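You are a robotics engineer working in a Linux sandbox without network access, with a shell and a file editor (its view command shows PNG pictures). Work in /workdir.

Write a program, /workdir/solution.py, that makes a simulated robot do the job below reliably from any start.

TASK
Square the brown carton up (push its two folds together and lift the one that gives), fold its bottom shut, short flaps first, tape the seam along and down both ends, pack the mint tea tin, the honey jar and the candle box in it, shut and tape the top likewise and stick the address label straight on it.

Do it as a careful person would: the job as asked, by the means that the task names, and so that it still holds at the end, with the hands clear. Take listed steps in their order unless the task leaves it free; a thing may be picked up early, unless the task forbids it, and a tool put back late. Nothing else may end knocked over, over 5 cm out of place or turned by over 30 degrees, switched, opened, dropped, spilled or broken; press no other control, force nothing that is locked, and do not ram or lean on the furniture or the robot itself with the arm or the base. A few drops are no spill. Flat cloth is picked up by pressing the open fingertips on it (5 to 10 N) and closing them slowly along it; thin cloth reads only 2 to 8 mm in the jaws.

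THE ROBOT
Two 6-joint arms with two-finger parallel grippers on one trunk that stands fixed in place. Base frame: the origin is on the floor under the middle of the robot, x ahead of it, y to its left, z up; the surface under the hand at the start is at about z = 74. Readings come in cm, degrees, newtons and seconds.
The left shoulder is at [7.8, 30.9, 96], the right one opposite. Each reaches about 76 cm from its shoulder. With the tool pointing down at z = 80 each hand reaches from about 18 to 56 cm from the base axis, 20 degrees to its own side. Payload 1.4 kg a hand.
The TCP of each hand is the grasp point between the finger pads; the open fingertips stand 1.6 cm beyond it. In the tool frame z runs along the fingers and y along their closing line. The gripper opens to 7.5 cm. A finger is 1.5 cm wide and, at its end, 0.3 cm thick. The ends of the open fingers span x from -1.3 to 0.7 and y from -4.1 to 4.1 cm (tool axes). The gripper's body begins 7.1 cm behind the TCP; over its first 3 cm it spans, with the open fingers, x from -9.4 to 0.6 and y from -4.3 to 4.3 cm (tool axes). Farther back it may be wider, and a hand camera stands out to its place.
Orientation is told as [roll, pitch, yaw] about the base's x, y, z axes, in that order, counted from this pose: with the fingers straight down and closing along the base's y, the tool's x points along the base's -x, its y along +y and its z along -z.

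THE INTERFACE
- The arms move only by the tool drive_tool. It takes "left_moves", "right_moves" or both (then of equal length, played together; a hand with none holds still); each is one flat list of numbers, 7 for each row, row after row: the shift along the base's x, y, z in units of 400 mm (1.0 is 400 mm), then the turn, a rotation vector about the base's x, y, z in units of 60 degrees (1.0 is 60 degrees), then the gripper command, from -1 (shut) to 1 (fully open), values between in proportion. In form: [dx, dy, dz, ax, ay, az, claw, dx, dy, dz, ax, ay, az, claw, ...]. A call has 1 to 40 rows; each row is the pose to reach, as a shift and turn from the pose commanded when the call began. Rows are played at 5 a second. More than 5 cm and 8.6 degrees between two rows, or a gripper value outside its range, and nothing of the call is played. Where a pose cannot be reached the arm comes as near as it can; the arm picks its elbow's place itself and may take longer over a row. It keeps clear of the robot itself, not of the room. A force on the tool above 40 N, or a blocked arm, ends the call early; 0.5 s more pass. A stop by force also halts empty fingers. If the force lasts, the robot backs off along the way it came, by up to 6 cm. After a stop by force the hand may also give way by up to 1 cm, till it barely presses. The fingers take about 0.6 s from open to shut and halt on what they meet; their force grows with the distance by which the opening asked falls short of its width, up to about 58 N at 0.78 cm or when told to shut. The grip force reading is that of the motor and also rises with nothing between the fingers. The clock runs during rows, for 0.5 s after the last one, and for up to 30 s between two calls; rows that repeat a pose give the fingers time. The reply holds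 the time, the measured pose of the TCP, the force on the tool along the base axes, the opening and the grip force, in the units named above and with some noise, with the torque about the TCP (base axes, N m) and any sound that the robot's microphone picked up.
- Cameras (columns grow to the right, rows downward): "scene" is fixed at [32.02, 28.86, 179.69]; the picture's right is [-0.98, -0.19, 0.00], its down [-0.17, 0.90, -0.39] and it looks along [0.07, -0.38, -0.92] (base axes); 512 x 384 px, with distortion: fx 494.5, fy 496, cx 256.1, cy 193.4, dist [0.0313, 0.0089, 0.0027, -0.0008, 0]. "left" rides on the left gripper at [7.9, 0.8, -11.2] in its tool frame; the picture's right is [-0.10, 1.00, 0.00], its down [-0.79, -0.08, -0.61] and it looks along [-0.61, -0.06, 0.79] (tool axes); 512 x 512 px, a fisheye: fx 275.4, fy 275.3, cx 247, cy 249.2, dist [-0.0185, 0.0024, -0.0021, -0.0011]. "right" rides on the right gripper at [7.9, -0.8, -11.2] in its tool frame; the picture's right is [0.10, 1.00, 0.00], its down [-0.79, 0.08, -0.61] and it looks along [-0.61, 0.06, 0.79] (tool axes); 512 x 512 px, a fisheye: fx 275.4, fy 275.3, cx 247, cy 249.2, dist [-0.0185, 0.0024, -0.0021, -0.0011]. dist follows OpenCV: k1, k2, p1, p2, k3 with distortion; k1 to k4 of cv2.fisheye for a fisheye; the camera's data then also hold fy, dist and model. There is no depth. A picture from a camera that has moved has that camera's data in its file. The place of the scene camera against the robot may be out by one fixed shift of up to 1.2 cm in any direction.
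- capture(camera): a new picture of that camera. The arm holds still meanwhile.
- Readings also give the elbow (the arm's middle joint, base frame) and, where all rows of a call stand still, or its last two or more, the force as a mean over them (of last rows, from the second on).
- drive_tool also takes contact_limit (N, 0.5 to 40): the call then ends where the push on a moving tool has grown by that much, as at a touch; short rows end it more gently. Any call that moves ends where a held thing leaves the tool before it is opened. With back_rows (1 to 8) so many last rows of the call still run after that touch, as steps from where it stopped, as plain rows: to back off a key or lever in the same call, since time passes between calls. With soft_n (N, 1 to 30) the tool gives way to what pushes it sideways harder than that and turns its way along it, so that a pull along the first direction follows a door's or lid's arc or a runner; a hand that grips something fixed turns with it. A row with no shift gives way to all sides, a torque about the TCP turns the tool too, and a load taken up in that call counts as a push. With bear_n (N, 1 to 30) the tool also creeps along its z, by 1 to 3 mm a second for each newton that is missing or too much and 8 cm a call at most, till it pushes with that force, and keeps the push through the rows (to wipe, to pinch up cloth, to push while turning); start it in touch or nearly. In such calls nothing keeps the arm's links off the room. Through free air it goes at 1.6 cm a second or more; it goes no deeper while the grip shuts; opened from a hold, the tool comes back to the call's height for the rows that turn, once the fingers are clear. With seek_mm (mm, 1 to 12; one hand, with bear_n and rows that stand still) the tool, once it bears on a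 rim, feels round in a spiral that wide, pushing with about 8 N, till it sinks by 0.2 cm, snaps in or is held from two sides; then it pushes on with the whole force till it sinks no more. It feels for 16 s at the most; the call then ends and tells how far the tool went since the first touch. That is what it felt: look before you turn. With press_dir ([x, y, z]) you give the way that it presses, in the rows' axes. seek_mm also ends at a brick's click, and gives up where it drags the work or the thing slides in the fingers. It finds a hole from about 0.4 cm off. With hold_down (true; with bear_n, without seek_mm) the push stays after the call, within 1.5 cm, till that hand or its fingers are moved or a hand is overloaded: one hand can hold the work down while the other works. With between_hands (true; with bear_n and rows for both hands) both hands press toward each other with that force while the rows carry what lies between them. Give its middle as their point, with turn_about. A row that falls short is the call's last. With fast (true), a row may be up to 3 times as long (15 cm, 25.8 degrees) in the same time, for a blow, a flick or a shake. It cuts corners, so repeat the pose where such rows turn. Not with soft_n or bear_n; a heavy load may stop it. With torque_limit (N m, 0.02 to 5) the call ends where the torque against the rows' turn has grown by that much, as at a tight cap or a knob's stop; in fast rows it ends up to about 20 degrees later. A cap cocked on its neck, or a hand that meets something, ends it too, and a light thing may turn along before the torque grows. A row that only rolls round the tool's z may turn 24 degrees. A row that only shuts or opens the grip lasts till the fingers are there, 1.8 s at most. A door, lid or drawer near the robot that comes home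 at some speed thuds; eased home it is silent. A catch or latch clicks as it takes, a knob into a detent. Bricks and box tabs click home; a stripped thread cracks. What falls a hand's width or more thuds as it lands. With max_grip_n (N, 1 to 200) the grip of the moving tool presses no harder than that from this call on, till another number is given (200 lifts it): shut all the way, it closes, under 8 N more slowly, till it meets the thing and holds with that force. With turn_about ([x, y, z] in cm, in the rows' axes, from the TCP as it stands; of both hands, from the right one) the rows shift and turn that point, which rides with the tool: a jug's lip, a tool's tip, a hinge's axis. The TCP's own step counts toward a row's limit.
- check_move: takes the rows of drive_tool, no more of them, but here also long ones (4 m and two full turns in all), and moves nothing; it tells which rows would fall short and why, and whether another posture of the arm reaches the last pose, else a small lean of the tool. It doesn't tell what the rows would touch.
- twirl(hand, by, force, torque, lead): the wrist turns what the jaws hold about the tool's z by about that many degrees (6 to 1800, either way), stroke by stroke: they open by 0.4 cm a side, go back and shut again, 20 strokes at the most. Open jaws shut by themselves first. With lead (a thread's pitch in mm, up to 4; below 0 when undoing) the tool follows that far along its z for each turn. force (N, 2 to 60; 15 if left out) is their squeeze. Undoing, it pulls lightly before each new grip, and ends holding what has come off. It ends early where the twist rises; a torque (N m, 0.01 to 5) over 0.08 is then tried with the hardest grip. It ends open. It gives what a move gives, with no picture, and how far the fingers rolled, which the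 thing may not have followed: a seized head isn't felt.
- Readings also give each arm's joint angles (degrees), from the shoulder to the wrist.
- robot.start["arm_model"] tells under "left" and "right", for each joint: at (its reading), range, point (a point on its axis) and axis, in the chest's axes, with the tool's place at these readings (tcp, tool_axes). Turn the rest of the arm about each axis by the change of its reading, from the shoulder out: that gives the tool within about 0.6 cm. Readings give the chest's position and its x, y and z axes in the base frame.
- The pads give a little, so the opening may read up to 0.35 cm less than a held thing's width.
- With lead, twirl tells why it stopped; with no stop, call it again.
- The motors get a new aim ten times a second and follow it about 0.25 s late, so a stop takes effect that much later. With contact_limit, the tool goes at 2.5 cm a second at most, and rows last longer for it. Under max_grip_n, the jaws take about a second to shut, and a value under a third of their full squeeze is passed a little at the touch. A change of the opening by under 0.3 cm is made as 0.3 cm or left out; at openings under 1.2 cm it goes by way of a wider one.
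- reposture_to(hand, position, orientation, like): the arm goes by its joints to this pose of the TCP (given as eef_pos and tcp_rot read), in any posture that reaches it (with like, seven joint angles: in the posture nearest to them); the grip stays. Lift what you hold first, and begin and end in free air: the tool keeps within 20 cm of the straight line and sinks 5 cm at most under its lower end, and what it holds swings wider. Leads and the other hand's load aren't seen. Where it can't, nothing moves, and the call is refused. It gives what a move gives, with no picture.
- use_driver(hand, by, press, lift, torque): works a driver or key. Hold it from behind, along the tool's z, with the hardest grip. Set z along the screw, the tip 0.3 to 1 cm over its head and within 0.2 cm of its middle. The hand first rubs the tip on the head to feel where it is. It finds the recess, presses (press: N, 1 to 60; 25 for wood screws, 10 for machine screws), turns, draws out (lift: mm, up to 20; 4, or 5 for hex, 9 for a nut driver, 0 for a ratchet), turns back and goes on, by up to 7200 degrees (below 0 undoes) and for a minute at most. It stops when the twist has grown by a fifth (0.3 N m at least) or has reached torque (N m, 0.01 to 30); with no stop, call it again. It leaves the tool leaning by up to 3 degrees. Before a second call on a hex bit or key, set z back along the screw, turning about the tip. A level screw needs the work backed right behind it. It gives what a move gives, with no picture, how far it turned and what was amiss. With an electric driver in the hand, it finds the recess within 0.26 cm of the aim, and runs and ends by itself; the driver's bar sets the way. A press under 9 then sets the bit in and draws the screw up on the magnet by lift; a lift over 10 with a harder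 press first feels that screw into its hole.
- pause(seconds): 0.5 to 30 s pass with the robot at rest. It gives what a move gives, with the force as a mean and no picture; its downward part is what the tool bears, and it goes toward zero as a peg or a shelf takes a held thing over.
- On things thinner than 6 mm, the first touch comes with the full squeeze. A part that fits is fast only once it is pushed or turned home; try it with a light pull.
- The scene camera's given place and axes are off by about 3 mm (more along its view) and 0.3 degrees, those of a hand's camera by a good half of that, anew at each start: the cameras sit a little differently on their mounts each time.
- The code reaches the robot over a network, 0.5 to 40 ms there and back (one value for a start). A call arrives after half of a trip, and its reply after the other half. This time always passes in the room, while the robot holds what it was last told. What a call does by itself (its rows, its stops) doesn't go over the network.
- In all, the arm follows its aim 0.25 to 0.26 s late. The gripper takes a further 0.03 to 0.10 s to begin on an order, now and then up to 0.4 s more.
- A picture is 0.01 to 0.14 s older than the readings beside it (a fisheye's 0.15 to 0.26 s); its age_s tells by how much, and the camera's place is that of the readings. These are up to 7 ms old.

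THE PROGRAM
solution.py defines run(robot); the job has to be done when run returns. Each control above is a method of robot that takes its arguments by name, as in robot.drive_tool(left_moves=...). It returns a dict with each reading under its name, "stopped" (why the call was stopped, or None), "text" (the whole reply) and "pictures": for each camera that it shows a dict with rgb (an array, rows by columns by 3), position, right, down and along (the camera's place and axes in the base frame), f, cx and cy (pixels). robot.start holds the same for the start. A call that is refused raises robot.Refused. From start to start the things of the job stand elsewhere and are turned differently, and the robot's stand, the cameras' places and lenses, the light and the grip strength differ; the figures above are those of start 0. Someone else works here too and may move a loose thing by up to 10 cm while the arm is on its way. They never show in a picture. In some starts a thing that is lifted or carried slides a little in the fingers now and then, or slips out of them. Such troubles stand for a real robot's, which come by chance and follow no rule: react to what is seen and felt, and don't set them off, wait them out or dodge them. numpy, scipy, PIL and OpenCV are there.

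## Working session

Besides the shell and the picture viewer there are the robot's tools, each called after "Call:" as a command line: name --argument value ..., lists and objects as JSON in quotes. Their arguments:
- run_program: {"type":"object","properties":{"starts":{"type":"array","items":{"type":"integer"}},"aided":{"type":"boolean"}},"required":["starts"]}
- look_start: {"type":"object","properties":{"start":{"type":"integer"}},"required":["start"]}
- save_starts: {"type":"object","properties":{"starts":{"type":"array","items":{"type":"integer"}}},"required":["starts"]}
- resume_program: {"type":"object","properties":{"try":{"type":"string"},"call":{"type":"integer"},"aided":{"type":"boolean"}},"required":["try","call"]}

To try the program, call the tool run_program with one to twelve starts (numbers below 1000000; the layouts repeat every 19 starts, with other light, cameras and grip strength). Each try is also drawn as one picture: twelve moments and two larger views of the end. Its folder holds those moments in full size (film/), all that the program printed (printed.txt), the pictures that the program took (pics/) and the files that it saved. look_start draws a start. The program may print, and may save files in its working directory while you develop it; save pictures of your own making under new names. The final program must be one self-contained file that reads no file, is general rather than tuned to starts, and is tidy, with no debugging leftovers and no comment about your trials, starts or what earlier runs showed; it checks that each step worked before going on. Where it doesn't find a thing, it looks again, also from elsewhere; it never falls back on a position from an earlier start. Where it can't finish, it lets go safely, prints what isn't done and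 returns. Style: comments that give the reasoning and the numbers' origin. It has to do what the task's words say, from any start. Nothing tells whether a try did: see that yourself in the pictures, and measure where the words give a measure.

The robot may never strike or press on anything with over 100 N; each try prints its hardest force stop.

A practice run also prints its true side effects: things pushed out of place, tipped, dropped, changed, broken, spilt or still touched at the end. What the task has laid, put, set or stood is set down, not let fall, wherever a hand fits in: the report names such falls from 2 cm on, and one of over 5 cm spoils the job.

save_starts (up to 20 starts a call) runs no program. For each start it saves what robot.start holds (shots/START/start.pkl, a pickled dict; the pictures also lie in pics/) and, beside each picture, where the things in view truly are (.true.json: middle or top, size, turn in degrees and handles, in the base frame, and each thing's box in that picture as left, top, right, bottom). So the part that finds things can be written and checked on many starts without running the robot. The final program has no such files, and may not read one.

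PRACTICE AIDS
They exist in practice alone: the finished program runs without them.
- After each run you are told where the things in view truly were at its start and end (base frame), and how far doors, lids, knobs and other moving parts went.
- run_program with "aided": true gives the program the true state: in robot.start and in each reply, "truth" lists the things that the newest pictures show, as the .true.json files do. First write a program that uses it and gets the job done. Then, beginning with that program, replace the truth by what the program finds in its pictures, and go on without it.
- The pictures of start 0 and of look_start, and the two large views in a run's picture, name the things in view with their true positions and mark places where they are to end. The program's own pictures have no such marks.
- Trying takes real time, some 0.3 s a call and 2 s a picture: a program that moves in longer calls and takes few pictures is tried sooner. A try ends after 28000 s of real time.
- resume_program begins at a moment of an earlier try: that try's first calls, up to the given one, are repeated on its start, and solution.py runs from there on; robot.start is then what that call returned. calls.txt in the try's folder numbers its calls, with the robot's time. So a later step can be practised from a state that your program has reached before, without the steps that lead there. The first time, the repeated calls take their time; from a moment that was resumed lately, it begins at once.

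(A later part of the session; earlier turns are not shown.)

```bash
cd /workdir && cat p/k_tape.py
```

```text
# ---------------------------------------------------------------- taping

TOP, END, ROLLER_RADIUS = HEIGHT / 2 + BOARD, LENGTH / 2 + BOARD / 2, 1.2


@dataclass
class Face:
    """A face of the shut carton as the roller runs over it, in the carton's frame."""
    way: np.ndarray
    inward: np.ndarray
    height: float          # from the carton's middle
    edge: float            # where it ends, along the way
    leans: tuple           # places along the way, and the gun's lean there: 90 is upright, 0 with the handle level to the left

    def spot(self, along, off=0.0):
        """The roller's middle and the gun's lean."""
        return self.way * along - self.inward * (self.height + ROLLER_RADIUS + off), np.interp(along, *self.leans)


# The roll touches a face once the handle trails by 41 degrees; the wrist does not have the range for much less than that.
RIGHT_END = Face(Z, -X, END, TOP, ((0.5, 5), (124, 118)))
SEAM = Face(-X, -Z, TOP, END, ((-11, -7, -2, 4, 9.5), (118, 100, 95, 70, 38)))
LEFT_END = Face(-Z, X, END, math.inf, ((0,), (36,)))
HANDOVER, TAPE_END, CUT_LEAN = -2, 1.5, 55
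READY, SIGHTING = (vec(15.5, 0, 10.5), 102), (vec(15.5, 0, 7.5), 110)
FIRST_HALF = [RIGHT_END.spot(-2.8, 2.6), RIGHT_END.spot(TOP), SEAM.spot(HANDOVER + 1)]
SECOND_HALF = [SEAM.spot(HANDOVER), SEAM.spot(4), SEAM.spot(END), LEFT_END.spot(-TOP, 1), LEFT_END.spot(TAPE_END), (LEFT_END.spot(TAPE_END, 1)[0], CUT_LEAN)]
WAY_BACK = [(vec(-16, 0, 10), 60), (vec(-4, 0, 10.5), 76), (vec(9, 0, 10), 95)]


def gun_pose(carton, point, lean):
    R, (g, G) = carton.R @ ry(lean) @ rx(90), WORK_GRIPS[carton.under]
    return carton.at(*point) + R @ (g - ROLLER), R @ G


def work_place(bench, carton, room):
    """A place where the carton can be folded and taped: the stroke takes nearly all the range of the right wrist."""
    arm, space = bench.right, Space(BODY + boxes_of(bench.others('carton', GUN.name)))
    held, arm.held = arm.held, in_hand(GUN_BALLS, *WORK_GRIPS[carton.under])
    wish, give = (38, -21, -56), (1.5, 3, 3)

    def awkward(places):
        cartons = replace(carton, x=places[:, 0], y=places[:, 1], yaw=places[:, 2])
        # The left arm holds the carton from the far side, and must not have to reach across the right hand's way.
        beyond = dot(ARM_BASES[1][0] - cartons.at(), cartons.R[..., 1])
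        total = norm((places - wish) / give) ** 2 + np.maximum(1 - beyond, 0) ** 2 / 2
        # The start of the stroke is farthest out, and has to be in reach even if the carton comes to stand a little askew.
        total += strain(arm.solve(*gun_pose(replace(cartons, yaw=cartons.yaw + 2.5), *FIRST_HALF[0]))[1])
        for spot in [READY, *FIRST_HALF[:2], *SECOND_HALF[2:]]:
            total = posture_cost(arm, *gun_pose(cartons, *spot), HANDLE_WIDTH, space, total, room=2.5, keep=150)
        return total - norm((places - wish) / give) ** 2

    place = bench.best_place(carton, wish, give, np.vstack([balls(rectangle(0, 0, 0, LENGTH, WIDTH, 4)[:, 0], 3), room]), awkward)
    arm.held = held
    return place


class Stroke:
    """The tape gun on its way over the carton.

    At the roller the arm yields a centimetre to each newton, and the tape drags with 2 to 6 N. So the gun goes in short
    steps, each of which makes up for the lag and the drift of the last, and it feels where the edges are.
    """

    def __init__(self, bench):
        self.rig, self.arm, self.carton = bench.rig, bench.right, bench.carton
        self.face, self.lean, self.aside, self.drag = RIGHT_END, READY[1], 0.0, 1.2
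        self.veer = 0.0      # how far the roller is to be beside the seam at the left end
        self.bench = bench  # DEV

    @property
    def roller(self):
        (p, R), (_, g, G) = self.arm.pose, self.arm.cargo
        return (p + R @ ((ROLLER - g) @ G) - self.carton.at()) @ self.carton.R

    def go(self, point, lean, press=0.0, pull=0.0, **options):
        track = self.veer * np.clip(-point[0] / END, 0, 1)
        p, R = gun_pose(self.carton, point + (track + self.aside) * Y, lean)
        force = self.carton.R @ (self.face.inward * press + self.face.way * pull)
        self.rig.move(self.arm, (p, R, np.r_[force, np.cross(self.carton.at(*point) - p, force)]), **options)
        self.lean, self.aside = lean, np.clip(self.aside + 0.6 * (track - self.roller[1]), -2.5, 2.5)
        show_roller(self, point, press, pull)  # DEV

    def land(self):
        """Drawn backward, the gun cuts the tape, so it has to be moving up when it first touches."""
        self.go(*RIGHT_END.spot(-2.8, 2.6), hold=2)
        self.go(*RIGHT_END.spot(-2, 0.5))
        self.go(*RIGHT_END.spot(-1), 3)

    def roll(self, until):
        """Rolls to this place on the face, or till the roller sinks over its edge. Returns how deep the face was felt to lie."""
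        face = self.face
        aim, level = self.roller @ face.way, self.roller @ face.inward
        while self.roller @ face.way < until - 0.7:
            ending = self.roller @ face.way > face.edge - 2.8
            aim += 0.7 if ending else 1.5
            self.go(*face.spot(aim), 4 if ending else 5.5, self.drag)
            lag, depth = aim - self.roller @ face.way, self.roller @ face.inward
            if ending and depth > level + 0.9:
                break
            if lag > 4 or depth > 2 - face.height:
                raise Trouble('the tape gun does not roll along the carton')
            self.drag, level = np.clip(self.drag + 0.7 * lag, -2, 8), level if ending else depth
        return level + ROLLER_RADIUS

    def roll_onto(self, face):
        """Rolls over the edge onto the next face. The roller leaps off there, and is brought back so that no part stays bare."""
        along = self.roll(self.face.edge + 4) + 1.7
        self.face, self.drag = face, max(self.drag, 1)
        pull = self.drag if self.roller @ face.way < along else 0
        for _ in range(4):
            self.go(*face.spot(along, 0.3), 0, pull)
            lag = along - self.roller @ face.way
            if abs(lag) < 0.6:
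                break
            pull = np.clip(pull + 0.9 * lag, -2, 8)
        for press in (3, 5.5):
            self.go(*face.spot(along), press, max(pull, 0))

    def cut(self):
        """Leant far back over the tape, the gun cuts it about 2 cm behind the roller."""
        for lean in (44, CUT_LEAN):
            self.go(self.face.spot(self.roller @ self.face.way)[0], lean, 4)

    def leave(self):
        u, _, w = self.face.spot(self.roller @ self.face.way, 3)[0]
        self.go(vec(u, 0, w + 1), self.lean)
        self.go(vec(u, 0, 10), np.clip(self.lean, 60, 115))
        self.go(*WAY_BACK[-1], step=2)


def steadying_pose(bench, spots, gap, above, low, high, wish):
    """A pose in which the left hand can press on the shut carton while the gun passes these spots.

    low, high and wish: its u and v, the way that it leans, how far, and its turn about the fingers.
    """
    left, right, carton = bench.left, bench.right, replace(bench.carton, near=90, far=90)
    space = bench.space('carton').plus([PLATFORM_BERTH], carton.boxes())
    for spot in spots:
        space = space.beside(right, right.solve(*gun_pose(carton, *spot))[0], HANDLE_WIDTH)

    def pose(x):
        return tip_at(carton.at(0, 0, TOP) + x[..., :2] @ carton.R.T[:2], carton.R @ rz(x[..., 2]) @ ry(-x[..., 3]) @ rz(x[..., 4]) @ DOWN)

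    def cost(arm, x):
        total = 4 * norm((x - wish) / np.subtract(high, low)) ** 2 + strain(arm.solve(*raised(pose(x), above))[1])
        return posture_cost(arm, *pose(x), gap, space, total + digging(pose(x)[1]), keep=700)

    return pose(best_hand([left], cost, low, high, 'hold the carton for the tape gun')[1])


def sight_gun(view, carton, felt):
    """The carton where the right arm has to take it to be, so that the roller runs on the seam.

    The view looks along the seam at the roller. felt: the roller's place by the arm's readings, which may be 2 cm out.
    """
    def tints(u, v, w):
        return view.read(view.tint, view.camera.project(carton.at() + point_of(u, v, w) @ carton.R.T))

    def tape(tints_beside):
        """How much deeper in colour than both its sides a band of the tape's width, 4.8 cm, is."""
        return np.min([(tints_beside(2 * side) - tints_beside(2.8 * side)) @ (0, 1, 1) for side in (-1, 1)], 0)

    lines, u = grid(np.arange(-2, 2, 0.05), np.arange(-0.14, 0.14, 0.005)), np.arange(-10, 4, 0.5)
    v = lines[:, :1] + lines[:, 1:] * (u + 6)
    crack = (np.minimum(tints(u, v - 0.3, TOP), tints(u, v + 0.3, TOP)) - tints(u, v, TOP))[..., 0]
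    offset, slope = peak(lines, np.clip(np.maximum(crack, tape(lambda off: tints(u, v + off, TOP))), 0, 0.4).mean(1))
    spots = grid(np.arange(-4.5, 4.5, 0.1), np.arange(4, 9, 0.25))
    found = tape(lambda off: tints(felt[0], spots[:, :1] + off, spots[:, 1:] + np.linspace(-1, 1, 7))).mean(1)
    print('  SIGHT seam %.1f %.1f roller' % (offset, np.degrees(slope)), peak(spots, found), '%.2f' % found.max())  # DEV
    if found.max() < 0.25:
        raise Trouble("the tape gun's roller is not to be seen")
    beside = peak(spots, found)[0] - offset - slope * (felt[0] + 6)
    x, y, _ = carton.at(0, felt[1] - beside - slope * felt[0])
    return replace(carton, x=x, y=y, yaw=carton.yaw + math.degrees(slope))


def tape_seam(bench, place):
    """Tapes up the right end, along the seam and down the left end, while the left hand holds flaps and carton."""
    rig, left, right = bench.rig, bench.left, bench.right

    def press(pose, gap, above):
        travel(rig, left, raised(pose, above), bench.space(), gap)
        rig.settle(left)
        # The fingers touch before they press, or the soft wrist would swing them aside.
        rig.move(left, *[(*pose, -force * Z) for force in range(0, 17, 2)], step=0.7, hold=2)
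        if left.lag[2] > 1.5:
            raise Trouble('the long flaps do not go down')

    def lift():
        left.trim = np.zeros(6)
        rig.shift(left, 3 * Z)

    if bench.failures:
        with suppress(Trouble):
            return check_tape(bench)
    slide(bench, place, 1.4 - bench.failures / 8)
    park(rig, left, bench.space())
    move_gun(bench, bench.gun_place)
    take_gun(bench, lambda _: WORK_GRIPS[bench.carton.under])
    travel(rig, right, gun_pose(bench.carton, *READY), bench.space())
    bench.view(left, bench.carton.at(4, 0, 6), bench.space(), Z - 1.3 * bench.carton.R[:, 0], 34)
    bench.look(bench.carton, left)
    # First the open hand presses on both long flaps, leant so that its camera looks along the seam between the fingers.
    on_flaps = steadying_pose(bench, FIRST_HALF[1:], 7, 6.5, (-7, -0.1, -10, 32, -1), (-5, 0.1, 10, 46, 1), (-6, 0, 0, 36, 0))
    beside_seam = steadying_pose(bench, SECOND_HALF + WAY_BACK[:2], 0, 4, (-8, 5.2, -120, 10, -180), (4, 6, 30, 75, 180), (-5, 5.5, -45, 30, 0))
    press(on_flaps, 7, 6.5)
    travel(rig, right, gun_pose(bench.note(replace(bench.carton, near=90, far=90)), *SIGHTING), bench.space(), hold=3)
    stroke = Stroke(bench)
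    stroke.carton = sight_gun(View(rig.capture('left'), rig), bench.carton, stroke.roller)
    Dev.pics[-1].sight = bench.carton, Stroke(bench).roller, true_roller(bench), right.pose; show_roller(stroke, SIGHTING[0], 0, 0)  # DEV
    try:
        stroke.land()
        stroke.roll_onto(SEAM)
        stroke.roll(HANDOVER)
        # The tape now holds the flaps. It would drag the carton along while the left hand makes way, so the gun stops pulling.
        stroke.go(*SEAM.spot(stroke.roller @ SEAM.way), 5.5)
        lift()
        press(beside_seam, 0, 4)
        # Tape only sticks within 1.4 cm of the seam, and this far from the sighting the arm may be out to either side.
        stroke.veer = (0, 0.8, -0.6, 1.4, 0.4)[bench.failures]
        stroke.roll_onto(LEFT_END)
        stroke.roll(TAPE_END)
        stroke.cut()
    finally:
        # The carton is held until the gun is far off, so that tape that has not been cut tears instead of lifting it.
        stroke.leave()
        set_down(bench, right, bench.gun_place)
        lift()
    park(rig, left, bench.space())
    check_tape(bench)


def check_tape(bench):
    """Looks at the carton from above and from both ends. The tape is deeper in colour than the card beside it, or glares."""
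    carton, space = replace(bench.carton, near=90, far=90), bench.space()
    park(bench.rig, bench.right, space)
    # The right camera cannot get round to face its end, and looks from the near side.
    looks = (bench.left, 3, (0, 0, 1), 30), (bench.left, -8, (-1.2, 0, 1), 30), (bench.right, 9, (1.3, -0.8, 0.8), 26)
    views = [View(bench.view(arm, carton.at(u, 0, 3), space, carton.R @ way, far), bench.rig) for arm, u, way, far in looks]
    carton = locate(views, carton, 6, 20, bench.others('carton'))[0]
    parts = {'right end': grid([END], [3.5, 3, 2.5, 2]), 'seam': grid(np.arange(-10, 11), [TOP]), 'left end': grid([-END], [3.5, 3, 2.5, 2])}
    parts.update({'R': grid([END], np.arange(4, -4, -0.5)), 'L': grid([-END], np.arange(4, -4, -0.5))}); parts = dict(sorted(parts.items()))  # DEV
    for name, spots in parts.items():
        points = np.array([[carton.at(u, v, w) for v in (-4.5, -0.8, 0.8, 4.5)] for u, w in spots])
        seen = np.array([view.sees(points.reshape(-1, 3), carton.boxes()).reshape(-1, 4).min(1) for view in views])
        tints = np.array([view.read(view.tint, view.camera.project(points)) for view in views])
        shows = (((tints[:, :, [1, 2]] - tints[:, :, [0, 3]]) @ [(0, 0.7), (1, 0), (1, 0)]).min(2).max(2) * seen).max(0)
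        print('  TAPE', name, ' '.join('%d' % v for v in 100 * shows), seen.mean(1))  # DEV
        if len(name) == 1: continue  # DEV
        if (shows < 0.1).sum() > 1:
            raise Trouble(f"the carton's {name} is not taped")
    bench.note(replace(carton, taped=True))
```

```bash
cd /workdir && cat sk.sh; ./sk.sh 130 1006 1 | cut -c1-130
```

```text
#!/bin/bash
# sk.sh RUN START [nth stroke]: one stroke, compactly
awk -v k=${3:-1} '/hold the carton for/{h++} h>=2*k-1&&h<=2*k{ if(/^\[/){c=$(NF-4)" "$(NF-3)" "$(NF-1); if($2=="l")print $1,"left",$3,$4,$5,"e",$7,$8,$9,c} else if(/^</){print $0,c} else print; if(/RETRY|MARK/)exit}' runs/$(printf %03d $1)_start$2/out.txt | sed 's/      m/ m/g; s/hold the carton for the tape gun//; s/a rip[a-z ,]*/rip /; s/a snap[a-z ,]*/SNAP /' | cut -c1-${W:-125}
 m 30 c 4.7  hand  left [-6.  -0.  -0.3 37.7 -0. ] 0
 m 28 c 2.1  hand  left [ -7.2   5.5 -41.4  50.9  28.9] 1
[647] left 36.1 -19.4 98.0 e -0.2 -0.1 -0.5 32.9 -27.9 y-58
[649] left 36.1 -19.4 98.0 e 0.1 0.1 -0.2 32.9 -27.9 y-58
[651] left 36.1 -19.4 98.0 e 0.0 0.1 0.1 32.9 -27.9 y-58
[653] left 36.1 -19.4 98.0 e 0.1 0.1 0.2 32.9 -27.9 y-58
[655] left 36.1 -19.4 91.5 e 0.2 -0.5 -0.1 32.8 -27.9 y-58
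  SIGHT seam -0.2 -0.3 roller [0.1 6.6] 0.63
<658> 15.5 7.5 F 0.0 0.0 | is 15.5 0.4 7.2 L111 a0.0 | T 15.8 1.2 7.8  32.8 -27.9 y-58
<660> 15.0 -2.8 F 0.0 0.0 | is 14.8 -0.1 -3.2 L124 a0.1 | T 15.4 0.9 -2.6  32.8 -27.9 y-58
<662> 12.9 -2.0 F 0.0 0.0 | is 12.8 0.0 -2.2 L125 a0.1 | T 13.5 1.1 -1.9  32.8 -27.9 y-58
<664> 12.4 -1.0 F 3.0 0.0 | is 11.9 -0.1 -1.0 L125 a0.1 | T 12.9 1.0 -0.6  32.8 -27.9 y-58
<666> 12.4 0.5 F 5.5 1.2 | is 11.7 0.2 0.9 L125 a-0.0 | T 12.8 0.4 1.4 rip t90 !! heard:
<668> 12.4 2.0 F 5.5 0.9 | is 11.6 0.0 2.5 L124 a-0.0 | T 12.8 0.5 3.0  32.9 -27.8 y-57
<670> 12.4 2.7 F 4.0 0.6 | is 11.5 -0.2 3.5 L123 a0.1 | T 12.7 0.6 4.1 rip t90 !! heard:
<672> 12.4 3.4 F 4.0 -0.0 | is 11.4 -0.3 3.6 L123 a0.3 | T 12.8 0.6 3.9  32.9 -27.8 y-57
<674> 12.4 4.1 F 4.0 -0.2 | is 11.4 -0.1 4.0 L122 a0.3 | T 12.7 0.9 4.3  32.9 -27.8 y-57
<676> 12.4 4.8 F 4.0 -0.2 | is 11.0 -0.0 5.2 L122 a0.4 | T 12.4 0.9 5.4 rip t90 !! heard:
<678> 12.4 5.5 F 4.0 -0.4 | is 7.9 -0.3 7.0 L127 a0.5 | T 9.1 0.6 7.2  32.8 -27.8 y-57
<680> 8.7 6.6 F 0.0 0.0 | is 8.2 0.5 6.7 L109 a0.2 | T 9.4 1.2 6.8  32.8 -27.8 y-57
<682> 8.7 6.3 F 3.0 0.0 | is 8.6 0.2 6.2 L108 a0.1 | T 9.5 1.0 6.4  32.8 -27.8 y-57
<684> 8.7 6.3 F 5.5 0.0 | is 8.7 0.0 5.9 L108 a0.1 | T 9.5 1.2 6.3  32.8 -27.8 y-57
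<686> 7.2 6.3 F 5.5 1.0 | is 5.8 -0.3 6.1 L104 a0.3 | T 6.9 0.5 6.3 rip t90 !! heard:
<688> 5.7 6.3 F 5.5 0.1 | is 5.6 -0.0 6.1 L99 a0.3 | T 6.6 0.8 6.3  32.8 -27.9 y-57
<690> 4.2 6.3 F 5.5 0.0 | is 4.9 0.2 6.1 L97 a0.2 | T 5.8 1.1 6.4  32.8 -27.9 y-57
<692> 2.7 6.3 F 5.5 0.5 | is 2.8 0.0 6.1 L96 a0.2 | T 3.9 1.1 6.3 rip t90 !! heard:
<694> 1.2 6.3 F 5.5 0.5 | is 0.7 -0.0 6.1 L93 a0.2 | T 1.7 1.1 6.3 rip t90 !! heard:
<696> 0.7 6.3 F 5.5 0.0 | is 0.6 -0.0 6.1 L91 a0.2 | T 1.7 1.1 6.3  32.8 -27.9 y-57
[698] left 36.1 -19.4 94.5 e 0.2 -0.2 0.4 32.7 -27.8 y-57
[700] left 40.1 -15.4 95.5 e 0.2 0.0 -0.3 32.7 -27.8 y-57
[702] left 40.1 -15.4 95.5 e -0.0 0.0 -0.1 32.7 -27.8 y-57
[704] left 40.1 -15.4 91.5 e -0.2 -0.2 -0.3 32.7 -27.8 y-57
<706> -0.9 6.3 F 5.5 0.2 | is -1.6 0.1 6.0 L84 a0.1 | T -0.5 1.2 6.4 rip t90 !! heard:
<708> -2.4 6.3 F 5.5 -0.3 | is -2.6 -0.2 6.0 L77 a0.2 | T -1.5 0.9 6.4  32.7 -27.8 y-57
<710> -3.9 6.3 F 5.5 -0.4 | is -3.9 -0.4 6.0 L71 a0.3 | T -3.0 0.8 6.4 rip t90 !! heard:
<712> -5.4 6.3 F 5.5 -0.4 | is -5.4 0.0 6.0 L62 a0.1 | T -5.2 0.3 6.4 rip t90 !! heard:
<714> -6.9 6.3 F 5.5 -0.4 | is -6.8 -0.5 6.0 L53 a0.2 | T -6.6 -0.4 6.4 rip t90 !! heard:
<716> -8.4 6.3 F 5.5 -0.3 | is -7.8 -0.6 6.0 L43 a0.3 | T -7.2 -0.3 6.4  32.7 -27.8 y-57
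<718> -9.9 6.3 F 5.5 0.1 | is -10.2 -0.3 5.9 L38 a0.1 | T -10.0 -0.6 6.4 rip t90 !! heard:
<720> -10.6 6.3 F 4.0 -0.1 | is -11.2 -0.3 5.7 L39 a-0.1 | T -11.2 -0.6 6.3  32.7 -27.8 y-57
<722> -11.3 6.3 F 4.0 -0.5 | is -12.3 -0.5 4.7 L40 a-0.1 | T -12.5 -1.1 5.4  32.7 -27.8 y-57
<724> -12.7 3.0 F 0.0 1.0 | is -13.0 -0.7 2.5 L36 a-0.0 | T -13.5 -1.5 3.3  32.7 -27.8 y-57
<726> -12.4 3.0 F 3.0 1.0 | is -12.2 -0.9 2.7 L36 a0.1 | T -12.9 -1.8 3.7  32.7 -27.8 y-57
<728> -12.4 3.0 F 5.5 1.0 | is -11.8 -0.8 2.6 L35 a0.2 | T -13.1 -1.8 3.6  32.7 -27.8 y-57
<730> -12.4 1.1 F 5.5 1.0 | is -11.8 -0.5 1.3 L35 a0.2 | T -13.0 -1.6 2.4  32.7 -27.8 y-57
<732> -12.4 -0.4 F 5.5 1.1 | is -11.8 -0.5 -0.1 L35 a0.2 | T -13.0 -1.6 1.1  32.7 -27.8 y-57
<734> -12.4 -1.9 F 5.5 1.3 | is -11.9 -0.7 -1.8 L34 a0.3 | T -13.0 -1.9 -0.5  32.7 -27.8 y-57
<736> -12.4 -1.8 F 4.0 0.0 | is -12.1 -0.5 -1.4 L44 a0.2 | T -12.8 -1.4 -0.4  32.8 -27.8 y-57
<738> -12.4 -1.4 F 4.0 0.0 | is -12.1 -0.6 -1.1 L54 a0.2 | T -13.0 -0.7 -0.6 snap t90 !! heard:
<740> -15.4 -0.1 F 0.0 0.0 | is -15.0 -0.5 -0.3 L54 a0.1 | T -15.5 -0.8 -0.1  33.5 -28.2 y-55
<742> -15.4 10.0 F 0.0 0.0 | is -15.0 -0.6 10.1 L59 a0.1 | T -15.4 -0.2 10.1  33.5 -28.2 y-55
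<744> 9.0 10.0 F 0.0 0.0 | is 9.6 0.1 9.9 L95 a0.0 | T 9.9 0.1 10.3  33.5 -28.2 y-55
  LOOK tape gun 39.9 -59.1 16.5  moved 0.5 -1.0 1.1 score 0.59 err -0.3 -0.6 0.0 -0.5
[764] left 40.1 -15.4 94.5 e -0.0 0.1 -0.1 33.5 -28.2 y-55
[766] left 27.3 44.4 103.1 e 0.0 -0.1 0.0 33.5 -28.2 y-55
[770] left 44.6 -5.2 102.7 e -0.3 -0.3 -0.1 33.5 -28.2 y-55
[772] left 32.3 -21.5 101.1 e -0.4 -0.5 0.1 33.5 -28.2 y-55
[775] left 25.4 -12.4 101.4 e -0.1 -0.1 -0.2 33.5 -28.2 y-55
  TAPE L 0 0 2 3 0 0 0 0 0 0 0 0 0 0 0 0 [0.2 1.  0. ]
  TAPE R 24 21 21 20 21 20 19 21 21 20 12 1 0 0 0 0 [0. 0. 1.]
  TAPE left end 0 2 3 0 [0.8 1.  0. ]
  !! RETRY the carton's left end is not taped ['<lambda>', 'tape_seam', 'check_tape']
```

```bash
cd /workdir && cat p/c_plan.py p/d_calib.py p/e_things.py
```

```text
# ---------------------------------------------------------------- clearance and paths

# The robot's own platform, mast and head, measured in its pictures, and the table.
PLATFORM = box((0, 0, 84), (31.6, 90, 8.4))
BODY = [PLATFORM, box((-4.6, 0, 115), (7, 7, 60)), box((-3, 0, 146), (20, 26, 16))]
# The robot's guard goes by the commanded posture, which lies some centimetres beyond that of a hand that presses.
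PLATFORM_BERTH = (PLATFORM[0] + 3 * X, *PLATFORM[1:])
ARM_BASES = [box((6, y, 93.5), (10, 10, 11)) for y in (-30, 30)]
TABLE_TOP = box((60, 0, TABLE - 5), (90, 200, 10))
EYE = vec(7.9, 0.8, -11.2)             # the left hand's camera in its tool frame; the right one's is mirrored

# Tool rotations to choose from: every 10 degrees of lean, and every 15 degrees about the fingers.
ROTATIONS = np.array([rz(way) @ ry(-lean) @ rz(roll - way) @ DOWN for lean in range(0, 100, 10)
                      for way in np.arange(0, 360, 360 / max(1, round(30 * sin(lean)))) for roll in range(0, 360, 15)])


def hand_balls(side, gap):
    """Balls (x, y, z, radius) that outline the hand in the tool frame.

    A finger is a wedge: from its end it thickens by 21 degrees on the outside and widens by 55 degrees toward -x.
    """
    rows, half = [], gap / 2
    for back in (0, 1, 2, 3.2, 4.5, 5.9):
        thick, wide = 0.3 + 0.39 * back, 1.1 + 1.45 * back
        rows += [(x, y, 1.6 - back, 0) for x in np.linspace(0.3, 0.3 - wide, 2 + int(back / 2)) for y in (-half - thick, half + thick)]
        r, cores = (0.9 * thick, [0]) if gap < 1 else (thick / 2, [-half - thick / 2, half + thick / 2])
        rows += [(x, y, 1.6 - back, r) for x in np.linspace(0.3 - r, 0.3 - wide + 1.8 * r, 3) for y in cores if back]
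    rails = ((-5.3, max(3.6, half + 1.9)), (-7.5, 3.5))
    rows += [(x, y, z, 0.8) for x in np.linspace(-8.7, -0.3, 5) for z, wide in rails for y in np.linspace(-wide, wide, 5)]
    rows += [(-4.4, 0, z, 3.0) for z in (-10, -12.5, -15, -17.5)]
    rows += [(8.6, 0.8 * side, -12.1, 1.9), (5.2, 0.5 * side, -12, 1.1), (2, 0.3 * side, -11.6, 1.1)]
    return np.array(rows)


def forearm_start(joints, axes):
    """The forearm is cranked: it starts beside the elbow."""
    d = joints[3] - joints[2]
    return joints[3] - (d * cos(ELBOW_BEND) + np.cross(axes[1], d) * sin(ELBOW_BEND)) * cos(ELBOW_BEND)


def wrist_motor(joints, axes):
    """The fifth joint's motor stands out along its axis."""
    return joints[4] + 6.5 * unit(np.cross(joints[4] - joints[3], axes[1]))


def arm_balls(side, q, hand):
    """Centres, for each row of q, and radii of the hand's balls and of 13 more along the arm, the upper arm's last."""
    p, R, joints, axes = chain(side, q)
    crank = forearm_start(joints, axes)
    links = [wrist_motor(joints, axes), joints[4], joints[3]]
    links += [joints[3] + (crank - joints[3]) * t for t in (0.17, 0.34, 0.5, 0.67, 0.84)]
    links += [joints[2] + (joints[1] - joints[2]) * t for t in (0.2, 0.4, 0.6)] + [joints[2], crank]
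    centres = np.concatenate([p[:, None] + hand[:, :3] @ R.transpose(0, 2, 1), np.stack(links, 1)], 1)
    return centres, np.r_[hand[:, 3], 3.6, 3.8, 4.6, 4.8, [4.2] * 7, 6, 6]


def link_boxes(side, q, gap, shift=0):
    p, R, joints, axes = chain(side, q)
    crank, motor = forearm_start(joints, axes), wrist_motor(joints, axes)
    hand = (((-1.5, 0, 0.1), (4, gap + 2, 3)), ((-3.5, 0, -3), (8, gap + 5, 3)), ((-4.5, 0, -6.4), (10, max(9, gap + 5.7), 4)),
            ((-4.4, 0, -14), (6, 6, 10)), ((6, 0.8 * side, -12), (8, 3.5, 3.5)))
    boxes = [box(p + R @ vec(*centre), size, R) for centre, size in hand]
    boxes += [bar(joints[3], joints[4], 6.5, axes[1]), bar(joints[4], motor, 6.4, axes[1]), bar(crank, joints[3], 8, axes[1]),
              bar(joints[1], joints[2], 7.5, axes[1]), box((joints[2] + crank) / 2, (10, 10, 15), frame(crank - joints[2], axes[1]))]
    return [(centre + shift, axes, half) for centre, axes, half in boxes]


@dataclass
class Space:
    """What an arm has to keep clear of."""
    things: list
    work: list = ()        # what the fingertips are to touch: the nearer to them, the less room is asked for
    guarded: list = ()     # the other arm as the robot believes it to stand, which its own guard goes by

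    def plus(self, things=(), work=()):
        return Space([*self.things, *things], [*self.work, *work], self.guarded)

    def beside(self, arm, q=None, gap=None):
        """The same with this arm standing in it."""
        q, gap = arm.aim if q is None else q, arm.grip if gap is None else gap
        p, R = arm.pose_at(q)
        held = [box(p + R @ ball[:3], [1.8 * ball[3]] * 3, R) for ball in arm.held]
        return Space([*self.things, *link_boxes(arm.side, arm.true(q), gap, arm.shift), *held], self.work,
                     [*self.guarded, *link_boxes(arm.side, q, gap)])


def clearance(arm, q, gap, space):
    """The least distance between the arm and the things in space, for each row of q."""
    q, bare = np.atleast_2d(q), hand_balls(arm.side, gap)
    hand = np.vstack([bare, arm.held])
    centres, radii = arm_balls(arm.side, arm.true(q), hand)
    centres += arm.shift
    room = box_distance(centres, space.things) - radii
    if len(space.work):
        far = np.r_[norm(np.c_[hand[:, 0], abs(hand[:, 1]) - gap / 2, hand[:, 2]] - TIP), [30] * 13]
        near = box_distance(centres, space.work) - radii + 0.3 * (far < 3)
        room = np.minimum(room, np.where(far < 1.5, 9, near * np.maximum(1, 10 / np.maximum(far, 1))))
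    centres, radii = arm_balls(arm.side, q, bare)
    # check_move shows that the guard steps in at up to 1.5 cm from the other arm and 0.7 cm from the body.
    guard = (box_distance(centres, space.guarded) - radii).min(1) - 1.5
    body = (box_distance(centres[:, :-5], BODY + ARM_BASES) - radii[:-5]).min(1) - 0.7
    return np.minimum(room.min(1), np.minimum(guard, body))


def strain(margin, room=2.0):
    """Cost of a posture: nothing with 12 degrees to the joints' limits and 2 cm of room."""
    return np.where(margin < 1, 999 - 5 * margin, np.maximum(2 - margin / 6, 0) ** 2 + 9 * np.maximum(2 - room, 0) ** 2)


def digging(R):
    """Cost of pressing down hard: with their flat side toward the card, the thin fingertips dig into it and get caught."""
    return 300 * np.maximum(abs(R[..., 2, 1]) - 0.45, 0) ** 2


def posture_cost(arm, p, R, gap, space, wish=0, room=2.0, keep=300):
    """The cost of each pose, on top of wish. Clearance is dear, so all but the most promising are ruled out."""
    q, margin = arm.solve(p, R)
    cost = strain(margin) + wish
    best = np.argsort(cost)[:keep]
    total = cost + 999
    total[best] = cost[best] + 9 * np.maximum(room - clearance(arm, q[best], gap, space), 0) ** 2
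    if len(q) == 1: print('      m %.0f c %.1f' % (margin[0], clearance(arm, q, gap, space)[0]), end='')  # DEV
    return total


def best_hand(arms, cost, low, high, what):
    """The arm and the parameters with the least cost(arm, rows of parameters)."""
    plans = {arm: search(lambda x: cost(arm, x), low, high, 700, 4) for arm in arms}
    arm = min(plans, key=lambda arm: plans[arm][1])
    cost(arm, plans[arm][0][None]); print('  hand', what, arm.name, plans[arm][0], *['%.0f' % plan[1] for plan in plans.values()])  # DEV
    if plans[arm][1] > 150:
        raise Trouble(f'no hand can {what}')
    return arm, plans[arm][0]


def thread(arm, stages, gap=0, stiff=1.0, keep=400):
    """Picks one pose of each stage (positions, rotations, costs, space) so that all fit and the joints move little.

    Returns the poses and their total cost.
    """
    layers = []
    for positions, rotations, costs, space in stages:
        positions = np.broadcast_to(positions, (len(rotations), 3))
        q, margin = arm.solve(positions, rotations)
        costs = costs + 0 * margin
        ok = np.flatnonzero(margin >= 1)
        if not len(ok):
            raise Trouble(f'the {arm.name} arm cannot reach {positions[0].round()}')
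        # Clearance is dear, so it is reckoned for a random share of the candidates when there are very many.
        ok = ok[np.argsort(strain(margin[ok]) + costs[ok] + RANDOM.uniform(0, 2, len(ok)))[:4 * keep]]
        cost = strain(margin[ok], clearance(arm, q[ok], gap, space)) + costs[ok]
        best = np.argsort(cost)[:keep]
        ok, cost, back = ok[best], cost[best], None
        if layers:
            q0, cost0 = layers[-1][2:4]
            ways = cost0 + stiff * (dot(q[ok], q[ok])[:, None] + dot(q0, q0) - 2 * q[ok] @ q0.T) / 900
            back, cost = ways.argmin(1), cost + ways.min(1)
        layers.append((positions[ok], rotations[ok], q[ok], cost, back))
    k = layers[-1][3].argmin()
    total, poses = layers[-1][3][k], []
    for positions, rotations, _, _, back in layers[::-1]:
        poses.append((positions[k], rotations[k]))
        k = None if back is None else back[k]
    return poses[::-1], total


def blend(keys, rotations):
    """A function that interpolates the rotations given at these values of its argument."""
    if len(keys) == 1:
        return lambda key: rotations[0]
    order = np.argsort(keys)
    slerp = Slerp(vec(*keys)[order], Rotation.from_matrix(np.array(rotations)[order]))
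    return lambda key: slerp(np.clip(key, min(keys), max(keys))).as_matrix()


def plan_tips(rig, paths, keys, space_at, choices=None, pressing=(), stiff=3.0):
    """Chooses how the hands stand while their fingertips follow {arm: function of a key}.

    choices: {arm: function of a key that gives the rotations to choose from}. pressing: the arms that press down at the end.
    Returns {arm: function from a key to a pose}.
    """
    chosen = {}
    for arm in list(paths) * len(paths):      # two hands take turns, each making way for the other
        other, stages = rig.other(arm), []
        for i, key in enumerate(keys):
            point, space = paths[arm](key), space_at(arm, key)
            if other in chosen:
                space = space.beside(other, other.solve(*chosen[other][i])[0], 0)
            elif other in paths:
                way = unit(unit((paths[other](key) - point) * (1, 1, 0)) + 0.7 * other.side * Y)
                space = space.plus([box((paths[other](key) + point) / 2 + 19 * way, (40, 60, 60), frame(Z, way))])
            else:
                space = space.beside(other)
            rotations = choices[arm](key) if choices else ROTATIONS
            stages.append((point - rotations @ TIP, rotations, digging(rotations) / 3 * (arm in pressing and key == keys[-1]), space))
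        chosen[arm], cost = thread(arm, stages, 0, stiff)
        print('  tips', arm.name, 'cost %.0f' % cost, [np.round(R[:, 2], 2).tolist() for _, R in (chosen[arm][0], chosen[arm][-1])])  # DEV

    def poses(arm):
        rotation = blend(keys, [R for _, R in chosen[arm]])
        return lambda key: tip_at(paths[arm](key), rotation(key))

    return {arm: poses(arm) for arm in paths}


def backed(pose, by):
    """The pose drawn back along the fingers."""
    return pose[0] - pose[1][..., 2] * by, pose[1]


def raised(pose, by):
    return pose[0] + Z * by, pose[1]


def joint_line(side, q0, q1, step, turn):
    """Postures on the straight line in joint space, no farther apart than this at the tool."""
    p, R = forward(side, q0 + np.linspace(0, 1, 9)[:, None] * (q1 - q0))
    longest = max(norm(np.diff(p, axis=0)).max() / step, norm(rotvec(R[1:] @ R[:-1].transpose(0, 2, 1))).max() / turn)
    count = max(1, math.ceil(8 * longest))
    return q0 + np.arange(1, count + 1)[:, None] / count * (q1 - q0)


def find_path(arm, q0, q1, gap, space, upright, room):
    """Postures to pass on the way to q1, found by growing a tree of free lines from each end until they meet.

    upright: a direction in the tool frame that is to stay within 40 degrees of up.
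    """
    ends = np.array([q0, q1])
    end_room, end_places = clearance(arm, ends, gap, space), forward(arm.side, ends)[0]
    if end_room[1] < -1:
        raise Trouble(f'there is no room for the {arm.name} arm')

    def advance(a, b):
        """The postures on the line from a to b as far as it is free, and whether that is all of it."""
        q = joint_line(arm.side, a, b, 1.5, 4)
        # Where an end lies close to something, the room asked for grows with the distance from that end.
        needed = np.minimum((end_room - 0.25 + 0.15 * norm(forward(arm.side, q)[0][:, None] - end_places)).min(1), room)
        level = np.full(len(q), True) if upright is None else (arm.pose_at(q)[1] @ upright)[:, 2] > cos(40)
        for i in range(0, len(q), 12):
            free = level[i:i + 12] & (clearance(arm, q[i:i + 12], gap, space) >= needed[i:i + 12])
            if not free.all():
                return q[:i + free.argmin()], False
        return q, True

    def grow(tree, q):
        """A tree is a list of paths from its end. Extends the path that comes nearest to q."""
        path = min(tree, key=lambda path: norm((path[-1] - q) * (2, 2, 2, 1, 1, 0.5)))
        line, there = advance(path[-1], q)
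        if there or len(line) > 1:
            tree.append(path + [line[-1 if there else -2]])
        return there

    trees = [[q0]], [[q1]]
    met = grow(trees[0], q1)
    trees[1].append([q1, q1])
    for i in range(1200):
        if met:
            break
        own, other = trees[i % 2], trees[1 - i % 2]
        p, R = arm.pose_at(own[RANDOM.integers(len(own))][-1])
        spread = RANDOM.uniform(0.5, 4)
        via, margin = arm.solve(p + spread * (RANDOM.normal(0, 2, 3) + Z * RANDOM.uniform(0, 4) - R[:, 2] * RANDOM.uniform(0, 3)),
                                turned(RANDOM.normal(0, 7 * spread, 3)) @ R)
        count = len(own)
        if margin > 2 and abs(via[4] - 90) < 80:
            grow(own, via)
        met = len(own) > count and grow(other, own[-1][-1])
    if not met:
        raise Trouble(f'no free way for the {arm.name} arm')
    rest, path = trees[0][-1][1:] + trees[1][-1][-2::-1], [q0]
    while rest:
        k = next((k for k in range(len(rest) - 1, 0, -1) if advance(path[-1], rest[k])[1]), 0)
        path, rest = path + [rest[k]], rest[k + 1:]
    return path[1:]


def travel(rig, arm, pose, space, gap=None, upright=None, hold=1):
    """Takes an arm through free air to a pose."""
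    q, margin = arm.solve(*pose)
    if margin < -1:
        raise Trouble(f'the {arm.name} arm cannot reach {pose[0].round()}')
    arm.grip, arm.trim = arm.grip if gap is None else gap, np.zeros(6)
    for room in (2, 3.5, 5):
        path = find_path(arm, arm.aim, q, max(arm.grip, arm.gap), space.beside(rig.other(arm)), upright, room)
        postures = np.vstack([joint_line(arm.side, a, b, 3.5, 7) for a, b in zip([arm.aim] + path, path)] + [q] * hold)
        try:
            return rig.play({arm: [(posture, NO_FORCE) for posture in postures]})
        except Unreachable:
            if room == 5:
                raise


def back_off(rig, arm, space, far=6):
    """Frees a hand that may be touching something, by the short straight move that gains the most room."""
< truncated lines 295-300 >
... - 99 * (arm.margin(q) < -9) for q in postures) - 4 * ways @ R[:, 2])
        rig.play({arm: [(arm.q, NO_FORCE)] + [(q[best], NO_FORCE) for q in postures]})


def bring(rig, poses, space, gap, hold=1):
    """Takes each arm in {arm: pose} there. If the second still stands in the way of the first, it goes aside."""
    first, *others = poses
    for other in others:
        if clearance(first, first.solve(*poses[first])[0], gap, Space([]).beside(other)) < 4:
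            park(rig, other, space)
    for arm, pose in poses.items():
        # Jaws that are still shutting as they arrive could catch a flap.
        if gap < arm.gap - 2 and clearance(arm, arm.aim, gap, space) > 3:
            rig.jaws(arm, gap)
        travel(rig, arm, pose, space, gap, hold=hold)


def park(rig, arm, space):
    """Takes an arm out to its own side, high over the table and out of the other's way."""
    travel(rig, arm, arm.pose_at(vec(-35, -10, 98, 72, 90, 0)), space, gap=0)
    if norm(arm.lag) > 1:
        rig.restate(arm)
# ---------------------------------------------------------------- calibration

# Before anything has been seen: nothing on the table is over 8 cm high, except for the leaflet on its stand at the back.
UNSEEN = Space(BODY + [box((60, 0, TABLE), (90, 200, 16)), box((62, -17, 87.3), (1, 66, 32.8), ry(36))])


def calibration_postures(arm, count):
    """Postures that spread all joints over the range that the job uses, with the camera toward the back of the table."""
    q = np.random.default_rng(1).uniform((-25, -20, 45, -40, 35, -105), (65, 60, 140, 75, 145, 105), (12000, 6))
    p, R = forward(arm.side, q)
    inside = (abs(p - vec(38, 15 * arm.side, 96)) < vec(14, 40, 8)).all(1) & (R[:, 2, 2] < -0.2)
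    facing = dot(R @ vec(-0.35, 0, 0.94), unit(vec(60, -15, 80) - p - R @ EYE)) > 0.72
    q = q[inside & facing]
    left = list(q[clearance(arm, q, 0, UNSEEN) > 4.5][:count])
    order = [arm.aim]
    while left:
        order.append(left.pop(int(np.argmin([abs(posture - order[-1]).max() for posture in left]))))
    return order[1:]


def matched_rays(views):
    """SIFT matches between all pairs of views: both views' numbers, and both rays in their cameras' axes."""
    found = []
    for view in views:
        sift = cv2.SIFT_create(1200, contrastThreshold=0.02, enable_precise_upscale=True)
        points, looks = sift.detectAndCompute(cv2.cvtColor(view.rgb, cv2.COLOR_RGB2GRAY), view.mask)
        found.append((view.rays(np.array([point.pt for point in points])), np.sqrt(looks / looks.sum(1, keepdims=True))))
    rows = []
    for i, (rays_i, looks_i) in enumerate(found):
        for j, (rays_j, looks_j) in enumerate(found[:i]):
            alike = looks_i @ looks_j.T
            own, partner = np.arange(len(alike)), alike.argmax(1)
            best, mutual = alike[own, partner], alike.argmax(0)[partner] == own
            alike[own, partner] = 0
            good = mutual & (1 - best < 0.6 * (1 - alike.max(1)))
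            if good.sum() >= 8:
                rows.append(np.c_[np.tile((i, j), (good.sum(), 1)), rays_i[good], rays_j[partner[good]]])
    rows = np.vstack(rows)
    rows = rows[::max(1, len(rows) // 10000)]
    return rows[:, 0].astype(int), rows[:, 1].astype(int), rows[:, 2:5], rows[:, 5:]


def ray_misses(views, matches):
    """By how many pixels each pair of rays misses, and the point where they come closest."""
    i, j, a, b = matches
    places, axes = np.array([view.p for view in views]), np.array([view.R for view in views])
    a, b, baseline = apply(axes[i], a), apply(axes[j], b), places[j] - places[i]
    plane_a, plane_b, across = np.cross(baseline, a), np.cross(baseline, b), np.cross(a, b)
    miss = 275 * dot(plane_a, b) / np.sqrt(dot(plane_a, plane_a) + dot(plane_b, plane_b) + 1e-6)
    return miss, places[i] + a * (dot(plane_b, across) / (dot(across, across) + 1e-9))[:, None]


def fit_rig(rig, views):
    """Sets the joints' zeros, the arms' shifts and the cameras' mounts so that matching rays meet.

    Returns the matched points in space.
    """
    matches = matched_rays(views)
    # Spread of each unknown beforehand, after what the robot's description says: first the scene camera, then each arm.
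    spread = np.r_[[0.8] * 3, [0.3] * 3, np.tile([6] * 6 + [3] * 3 + [0.15] * 3 + [0.2] * 3, 2)]

    def misses(x):
        rig.scene_shift, rig.scene_turn = x[:3], turned(x[3:6])
        for arm, own in zip(rig.arms, x[6:].reshape(2, -1)):
            arm.offsets, arm.shift, arm.eye_shift, arm.eye_turn = own[:6], own[6:9], own[9:12], turned(own[12:])
        for view in views:
            view.place(rig)
        return ray_misses(views, matches)

    x = np.zeros(len(spread))
    for scale in np.repeat((30, 15, 8, 4, 2, 1, 0.7, 0.7), 2):      # pixels beyond which a match counts less and less
        miss = misses(x)[0]
        weight = 0.3 / scale / (1 + (miss / scale) ** 2)
        slopes = np.array([(misses(x + d)[0] - miss) * 1000 * weight for d in np.eye(len(x)) / 1000])
        x = x - np.linalg.solve(slopes @ slopes.T + np.diag(spread ** -2), slopes @ (miss * weight) + x / spread ** 2)
    miss, points = misses(x)
    if (abs(miss) < 2).mean() < 0.4:
        raise Trouble('the cameras do not agree with one another')
    return points[abs(miss) < 1]


def calibration_views(rig, count=16):
    for arm in rig.arms:
        park(rig, arm, UNSEEN)
    views = [rig.capture('scene')]
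    for arm in rig.arms:
        for q in calibration_postures(arm, count):
            # Three rows at rest, because a hand camera's picture is up to a quarter of a second old.
            travel(rig, arm, arm.pose_at(q), UNSEEN, hold=3)
            views.append(rig.capture(arm.name))
        park(rig, arm, UNSEEN)
    return views
# ---------------------------------------------------------------- what the things look like

# Colours as brightness, log(red/green) and log(green/blue), each against the table's, as the pictures show them.
TINTS = {'red': (-0.35, 0.72, -0.13), 'crimson': (-0.35, 0.58, -0.33), 'orange': (-0.2, 0.2, 0.48), 'gold': (0.05, -0.08, 0.33),
         'green': (-0.85, -0.5, 0), 'white': (0.45, -0.21, -0.28), 'black': (-0.5, -0.22, -0.31), 'wood': (0, 0, 0)}
TINT_SPREAD = vec(0.45, 0.14, 0.18)


def rectangle(u, v, z, length, width, step=2.5):
    """Points along a level rectangle and its direction there, as an array of (point, direction)."""
    corners = vec(u, v, z) + vec((-1, -1, 0), (1, -1, 0), (1, 1, 0), (-1, 1, 0)) * vec(length, width, 0) / 2
    marks = []
    for a, b in zip(corners, np.roll(corners, -1, 0)):
        count = max(1, round(norm(b - a) / step))
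        marks += [(a + (b - a) * t, unit(b - a)) for t in (np.arange(count) + 0.5) / count]
    return np.array(marks)


def ring(u, v, z, radius, count=14):
    turns = rz(np.arange(count) * 360 / count)
    return np.stack([vec(u, v, z) + turns[..., 0] * radius, turns[..., 1]], 1)


def posts(length, width, *heights):
    return np.array([(point, Z) for point in grid([-length / 2, length / 2], [-width / 2, width / 2], heights)])


def point_of(x, y, z):
    return np.stack(np.broadcast_arrays(x, y, z), -1)


@dataclass
class Thing:
    """A rigid thing, in its own frame: u along it, v across it and the height above the table.

    Its place may be given by arrays, for as many places at once.
    """
    name: str
    solids: list       # boxes that fill it
    marks: list        # its sharp edges, as (point, direction)
    spots: dict        # colour: points that show this colour from most sides
    x: float = 0
    y: float = 0
    yaw: float = 0
    z: float = TABLE

    @property
    def R(self):
        return rz(self.yaw)

    def at(self, u=0.0, v=0.0, z=0.0):
        return point_of(self.x, self.y, self.z) + self.R @ vec(u, v, z)

    def placed(self, points):
        return self.at()[..., None, :] + points @ np.swapaxes(self.R, -1, -2)

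    def boxes(self):
        return [(self.at(*centre), self.R @ R, half) for centre, R, half in self.solids]

    def edges(self, pick=slice(None)):
        marks = np.vstack(self.marks)[pick]
        return self.placed(marks[:, 0]), marks[:, 1] @ np.swapaxes(self.R, -1, -2)


# All sizes are measured in the pictures. The goods stand on the tray's floor, 0.6 cm above the table.
TIN = Thing('mint tea tin', [box((0, 0, 4), (5, 5, 6.8))],
            [rectangle(0, 0, 7.35, 4.9, 4.9, 1.3), rectangle(0, 0, 6.2, 5, 5), rectangle(0, 0, 0.6, 4.8, 4.8), posts(4.8, 4.8, 2, 3.5, 5)],
            {'green': grid([-1.9, 1.9], [-1.9, 1.9], [1.3, 5.3]), 'gold': grid([-1.5, 1.5], [-1.5, 1.5], [7.3])})
JAR = Thing('honey jar', [box((0, 0, 3.8), (4.5, 4.5, 6.4), rz(turn)) for turn in (0, 45)],
            [ring(0, 0, 7, 2.35), ring(0, 0, 5.8, 2.45), ring(0, 0, 0.6, 2.45)],
            {'gold': ring(0, 0, 7, 1.7, 8)[:, 0], 'orange': ring(0, 0, 5, 2.3, 6)[:, 0]})
CANDLES = Thing('candle box', [box((0, 0, 3.1), (9, 4.6, 5))],
                [rectangle(0, 0, 5.6, 9, 4.6, 1.5), rectangle(0, 0, 0.6, 9, 4.6), posts(9, 4.6, 1.8, 3.1, 4.4)],
                {'crimson': grid([-3.7, -1.2, 1.2, 3.7], [-1.6, 1.6], [1.5, 5])})
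TRAY = Thing('tray', [box((0, 0, 0.7), (22, 14, 1.4))], [rectangle(0, 0, 0.8, 21.3, 13.4, 1.5)], {})
# The label lies on its feeder and stands 2.4 cm out over its near end.
LABEL = Thing('label', [box((2.6, 0, 3.7), (11.8, 12, 7.4)), box((0, 0, 7.3), (11.4, 7.6, 0.3))], [rectangle(0, 0, 7.5, 11.4, 7.6, 1)],
              {'white': grid([-5.2, -1.5, 2, 5.2], [-3.3, 3.3], [7.5]), 'black': grid([0, 3.5, 7.2], [-4.9, 4.9], [4, 7.3])})
STUCK_LABEL = Thing('label on the carton', [], [rectangle(0, 0, 0, 11.4, 7.6, 1)], {'white': LABEL.spots['white'] * (1, 1, 0)})
# The tape gun lies on its side: handle, roll and roller.
GUN = Thing('tape gun', [box((-9.1, -1.65, 2.9), (12.4, 2.4, 3.2)), box((11, -3.2, 2.9), (8.5, 4, 5.6), rz(-35))]
            + [box((3.65, 1.05, 2.9), (10, 4.3, 5), rz(turn)) for turn in (0, 45, 90, 135)],
            [rectangle(-9.1, -1.65, 4.25, 12.2, 2, 1.5), rectangle(-9.1, -1.65, 1.5, 12.2, 2, 1.5), ring(3.65, 1.05, 5.4, 5.3, 20),
             ring(3.65, 1.05, 5.4, 3.7), ring(3.65, 1.05, 0.6, 5.3), ring(13.9, -4.8, 5.7, 1.05, 8)],
            {'red': np.vstack([grid([-14, -11, -8, -5], [-1.65], [2.2, 3.8]), ring(3.65, 1.05, 5.4, 2.3, 4)[:, 0]]),
             'orange': ring(3.65, 1.05, 5, 4.6, 8)[:, 0]})
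# The leaflet leans back on its stand; its place is the middle of its foot.
LEAFLET = Thing('leaflet', [box(ry(30.6) @ Z * 15.2, (1, 42, 30.6), ry(30.6))], [rectangle(-15.4, 0, 0, 30, 41.9) @ ry(120.6).T], {})

# The carton between the middle planes of its board.
LENGTH, WIDTH, HEIGHT, FLAP, BOARD = 22.05, 15.3, 9.6, 7.6, 0.35
FLAT = 3.5             # the angle between its walls as it lies flat
SHORT, LONG = ('left', 'right'), ('near', 'far')
# Points on its panels' edges: the panel, how far along each of its two sides, and which side the edge runs along.
# The hinges are left to the walls, and the corners to the long walls.
CARTON_MARKS = np.array([(panel, s, t, 1) for panel in range(12) for t in (1, -1)[:1 + (panel < 4)]
                         for s in np.linspace(-0.85, 0.85, 5 if panel % 4 < 2 else 7)]
                        + [(panel, s, t, 2) for panel in range(2, 12) for s in (1, -1) for t in (-0.6, 0, 0.6)])


@dataclass
class Carton:
    """u runs to its right end, v to its far wall and w to the end that is up. Lying, that end faces the robot.

    Its place and angles may be given by arrays, for as many cartons at once.
    """
    x: float
    y: float
    yaw: float
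    skew: float = 90       # the angle between its walls
    left: float = 0        # the flaps at the end that is up: 0 in line with their walls and 90 shut
    right: float = 0
    near: float = 0
    far: float = 0
    under: float = 0       # all flaps at the other end
    lying: float = 0       # 1 on its near wall, 0 on its end, and between these while it is turned
    taped: bool = False    # whether the end that is up is taped shut
    contents: tuple = ()   # boxes that fill what is packed, in its own frame
    name = 'carton'
    spots = {}

    @property
    def R(self):
        return rz(self.yaw) @ rx(90 * self.lying)

    def at(self, u=0.0, v=0.0, w=0.0):
        z = (0.2 + WIDTH / 2 * sin(self.skew)) * sin(90 * self.lying) + (HEIGHT / 2 + max(0.2, FLAP * cos(self.under))) * cos(90 * self.lying)
        return point_of(self.x, self.y, TABLE + z) + self.R @ vec(u, v, w)

    def slid(self, u):
        return replace(self, x=self.x + u * cos(self.yaw), y=self.y + u * sin(self.yaw))

    def wall(self, name):
        """The middle of a wall, half its length as a vector, and its inward normal."""
        R = self.R
        along, across = R[..., 0] * LENGTH / 2, apply(R, rz(self.skew)[..., 0]) * WIDTH / 2
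        side = -1 if name in ('left', 'near') else 1
        if name in SHORT:
            return self.at() + side * along, across, side * unit(np.cross(R[..., 2], across))
        return self.at() + side * across, along, -side * R[..., 1]

    def flap(self, name, angle, end=1):
        """The middle of a flap's hinge, the flap's direction from there, and the direction in which it folds."""
        middle, _, inward = self.wall(name)
        up, angle = end * self.R[..., 2], np.asarray(angle)[..., None]
        # The short flaps fold in under the long ones, so their hinges lie a board's thickness lower.
        return middle + up * (HEIGHT / 2 - 0.4 * (name in SHORT)), up * cos(angle) + inward * sin(angle), inward * cos(angle) - up * sin(angle)

    def panels(self):
        """The walls, the upper flaps and the other flaps, each as its middle and half of each of its sides."""
        walls, flaps = [], {1: [], -1: []}
        for name in SHORT + LONG:
            middle, along, _ = self.wall(name)
            walls += [middle, along, self.R[..., 2] * (HEIGHT / 2 - 0.4 * (name in SHORT))]
            for end, angle in ((1, getattr(self, name)), (-1, self.under)):
                hinge, out, _ = self.flap(name, angle, end)
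                flaps[end] += [hinge + out * FLAP / 2, along - unit(along) * 0.2, out * FLAP / 2]
        vectors = np.stack(np.broadcast_arrays(*walls, *flaps[1], *flaps[-1]), -2)
        return vectors.reshape(*vectors.shape[:-2], 12, 3, 3)

    def boxes(self):
        board = [(middle, np.column_stack([unit(a), unit(b), unit(np.cross(a, b))]), vec(norm(a), norm(b), BOARD / 2))
                 for middle, a, b in self.panels()]
        return board + [(self.at(*centre), self.R @ R, half) for centre, R, half in self.contents]

    def edges(self, pick=slice(None)):
        panel, s, t, way = CARTON_MARKS[pick].T
        panels, panel = self.panels(), panel.astype(int)
        points = panels[..., panel, 0, :] + s[:, None] * panels[..., panel, 1, :] + t[:, None] * panels[..., panel, 2, :]
        return points, unit(panels)[..., panel, way.astype(int), :]


def boxes_of(things):
    return [solid for thing in things for solid in thing.boxes()]
```

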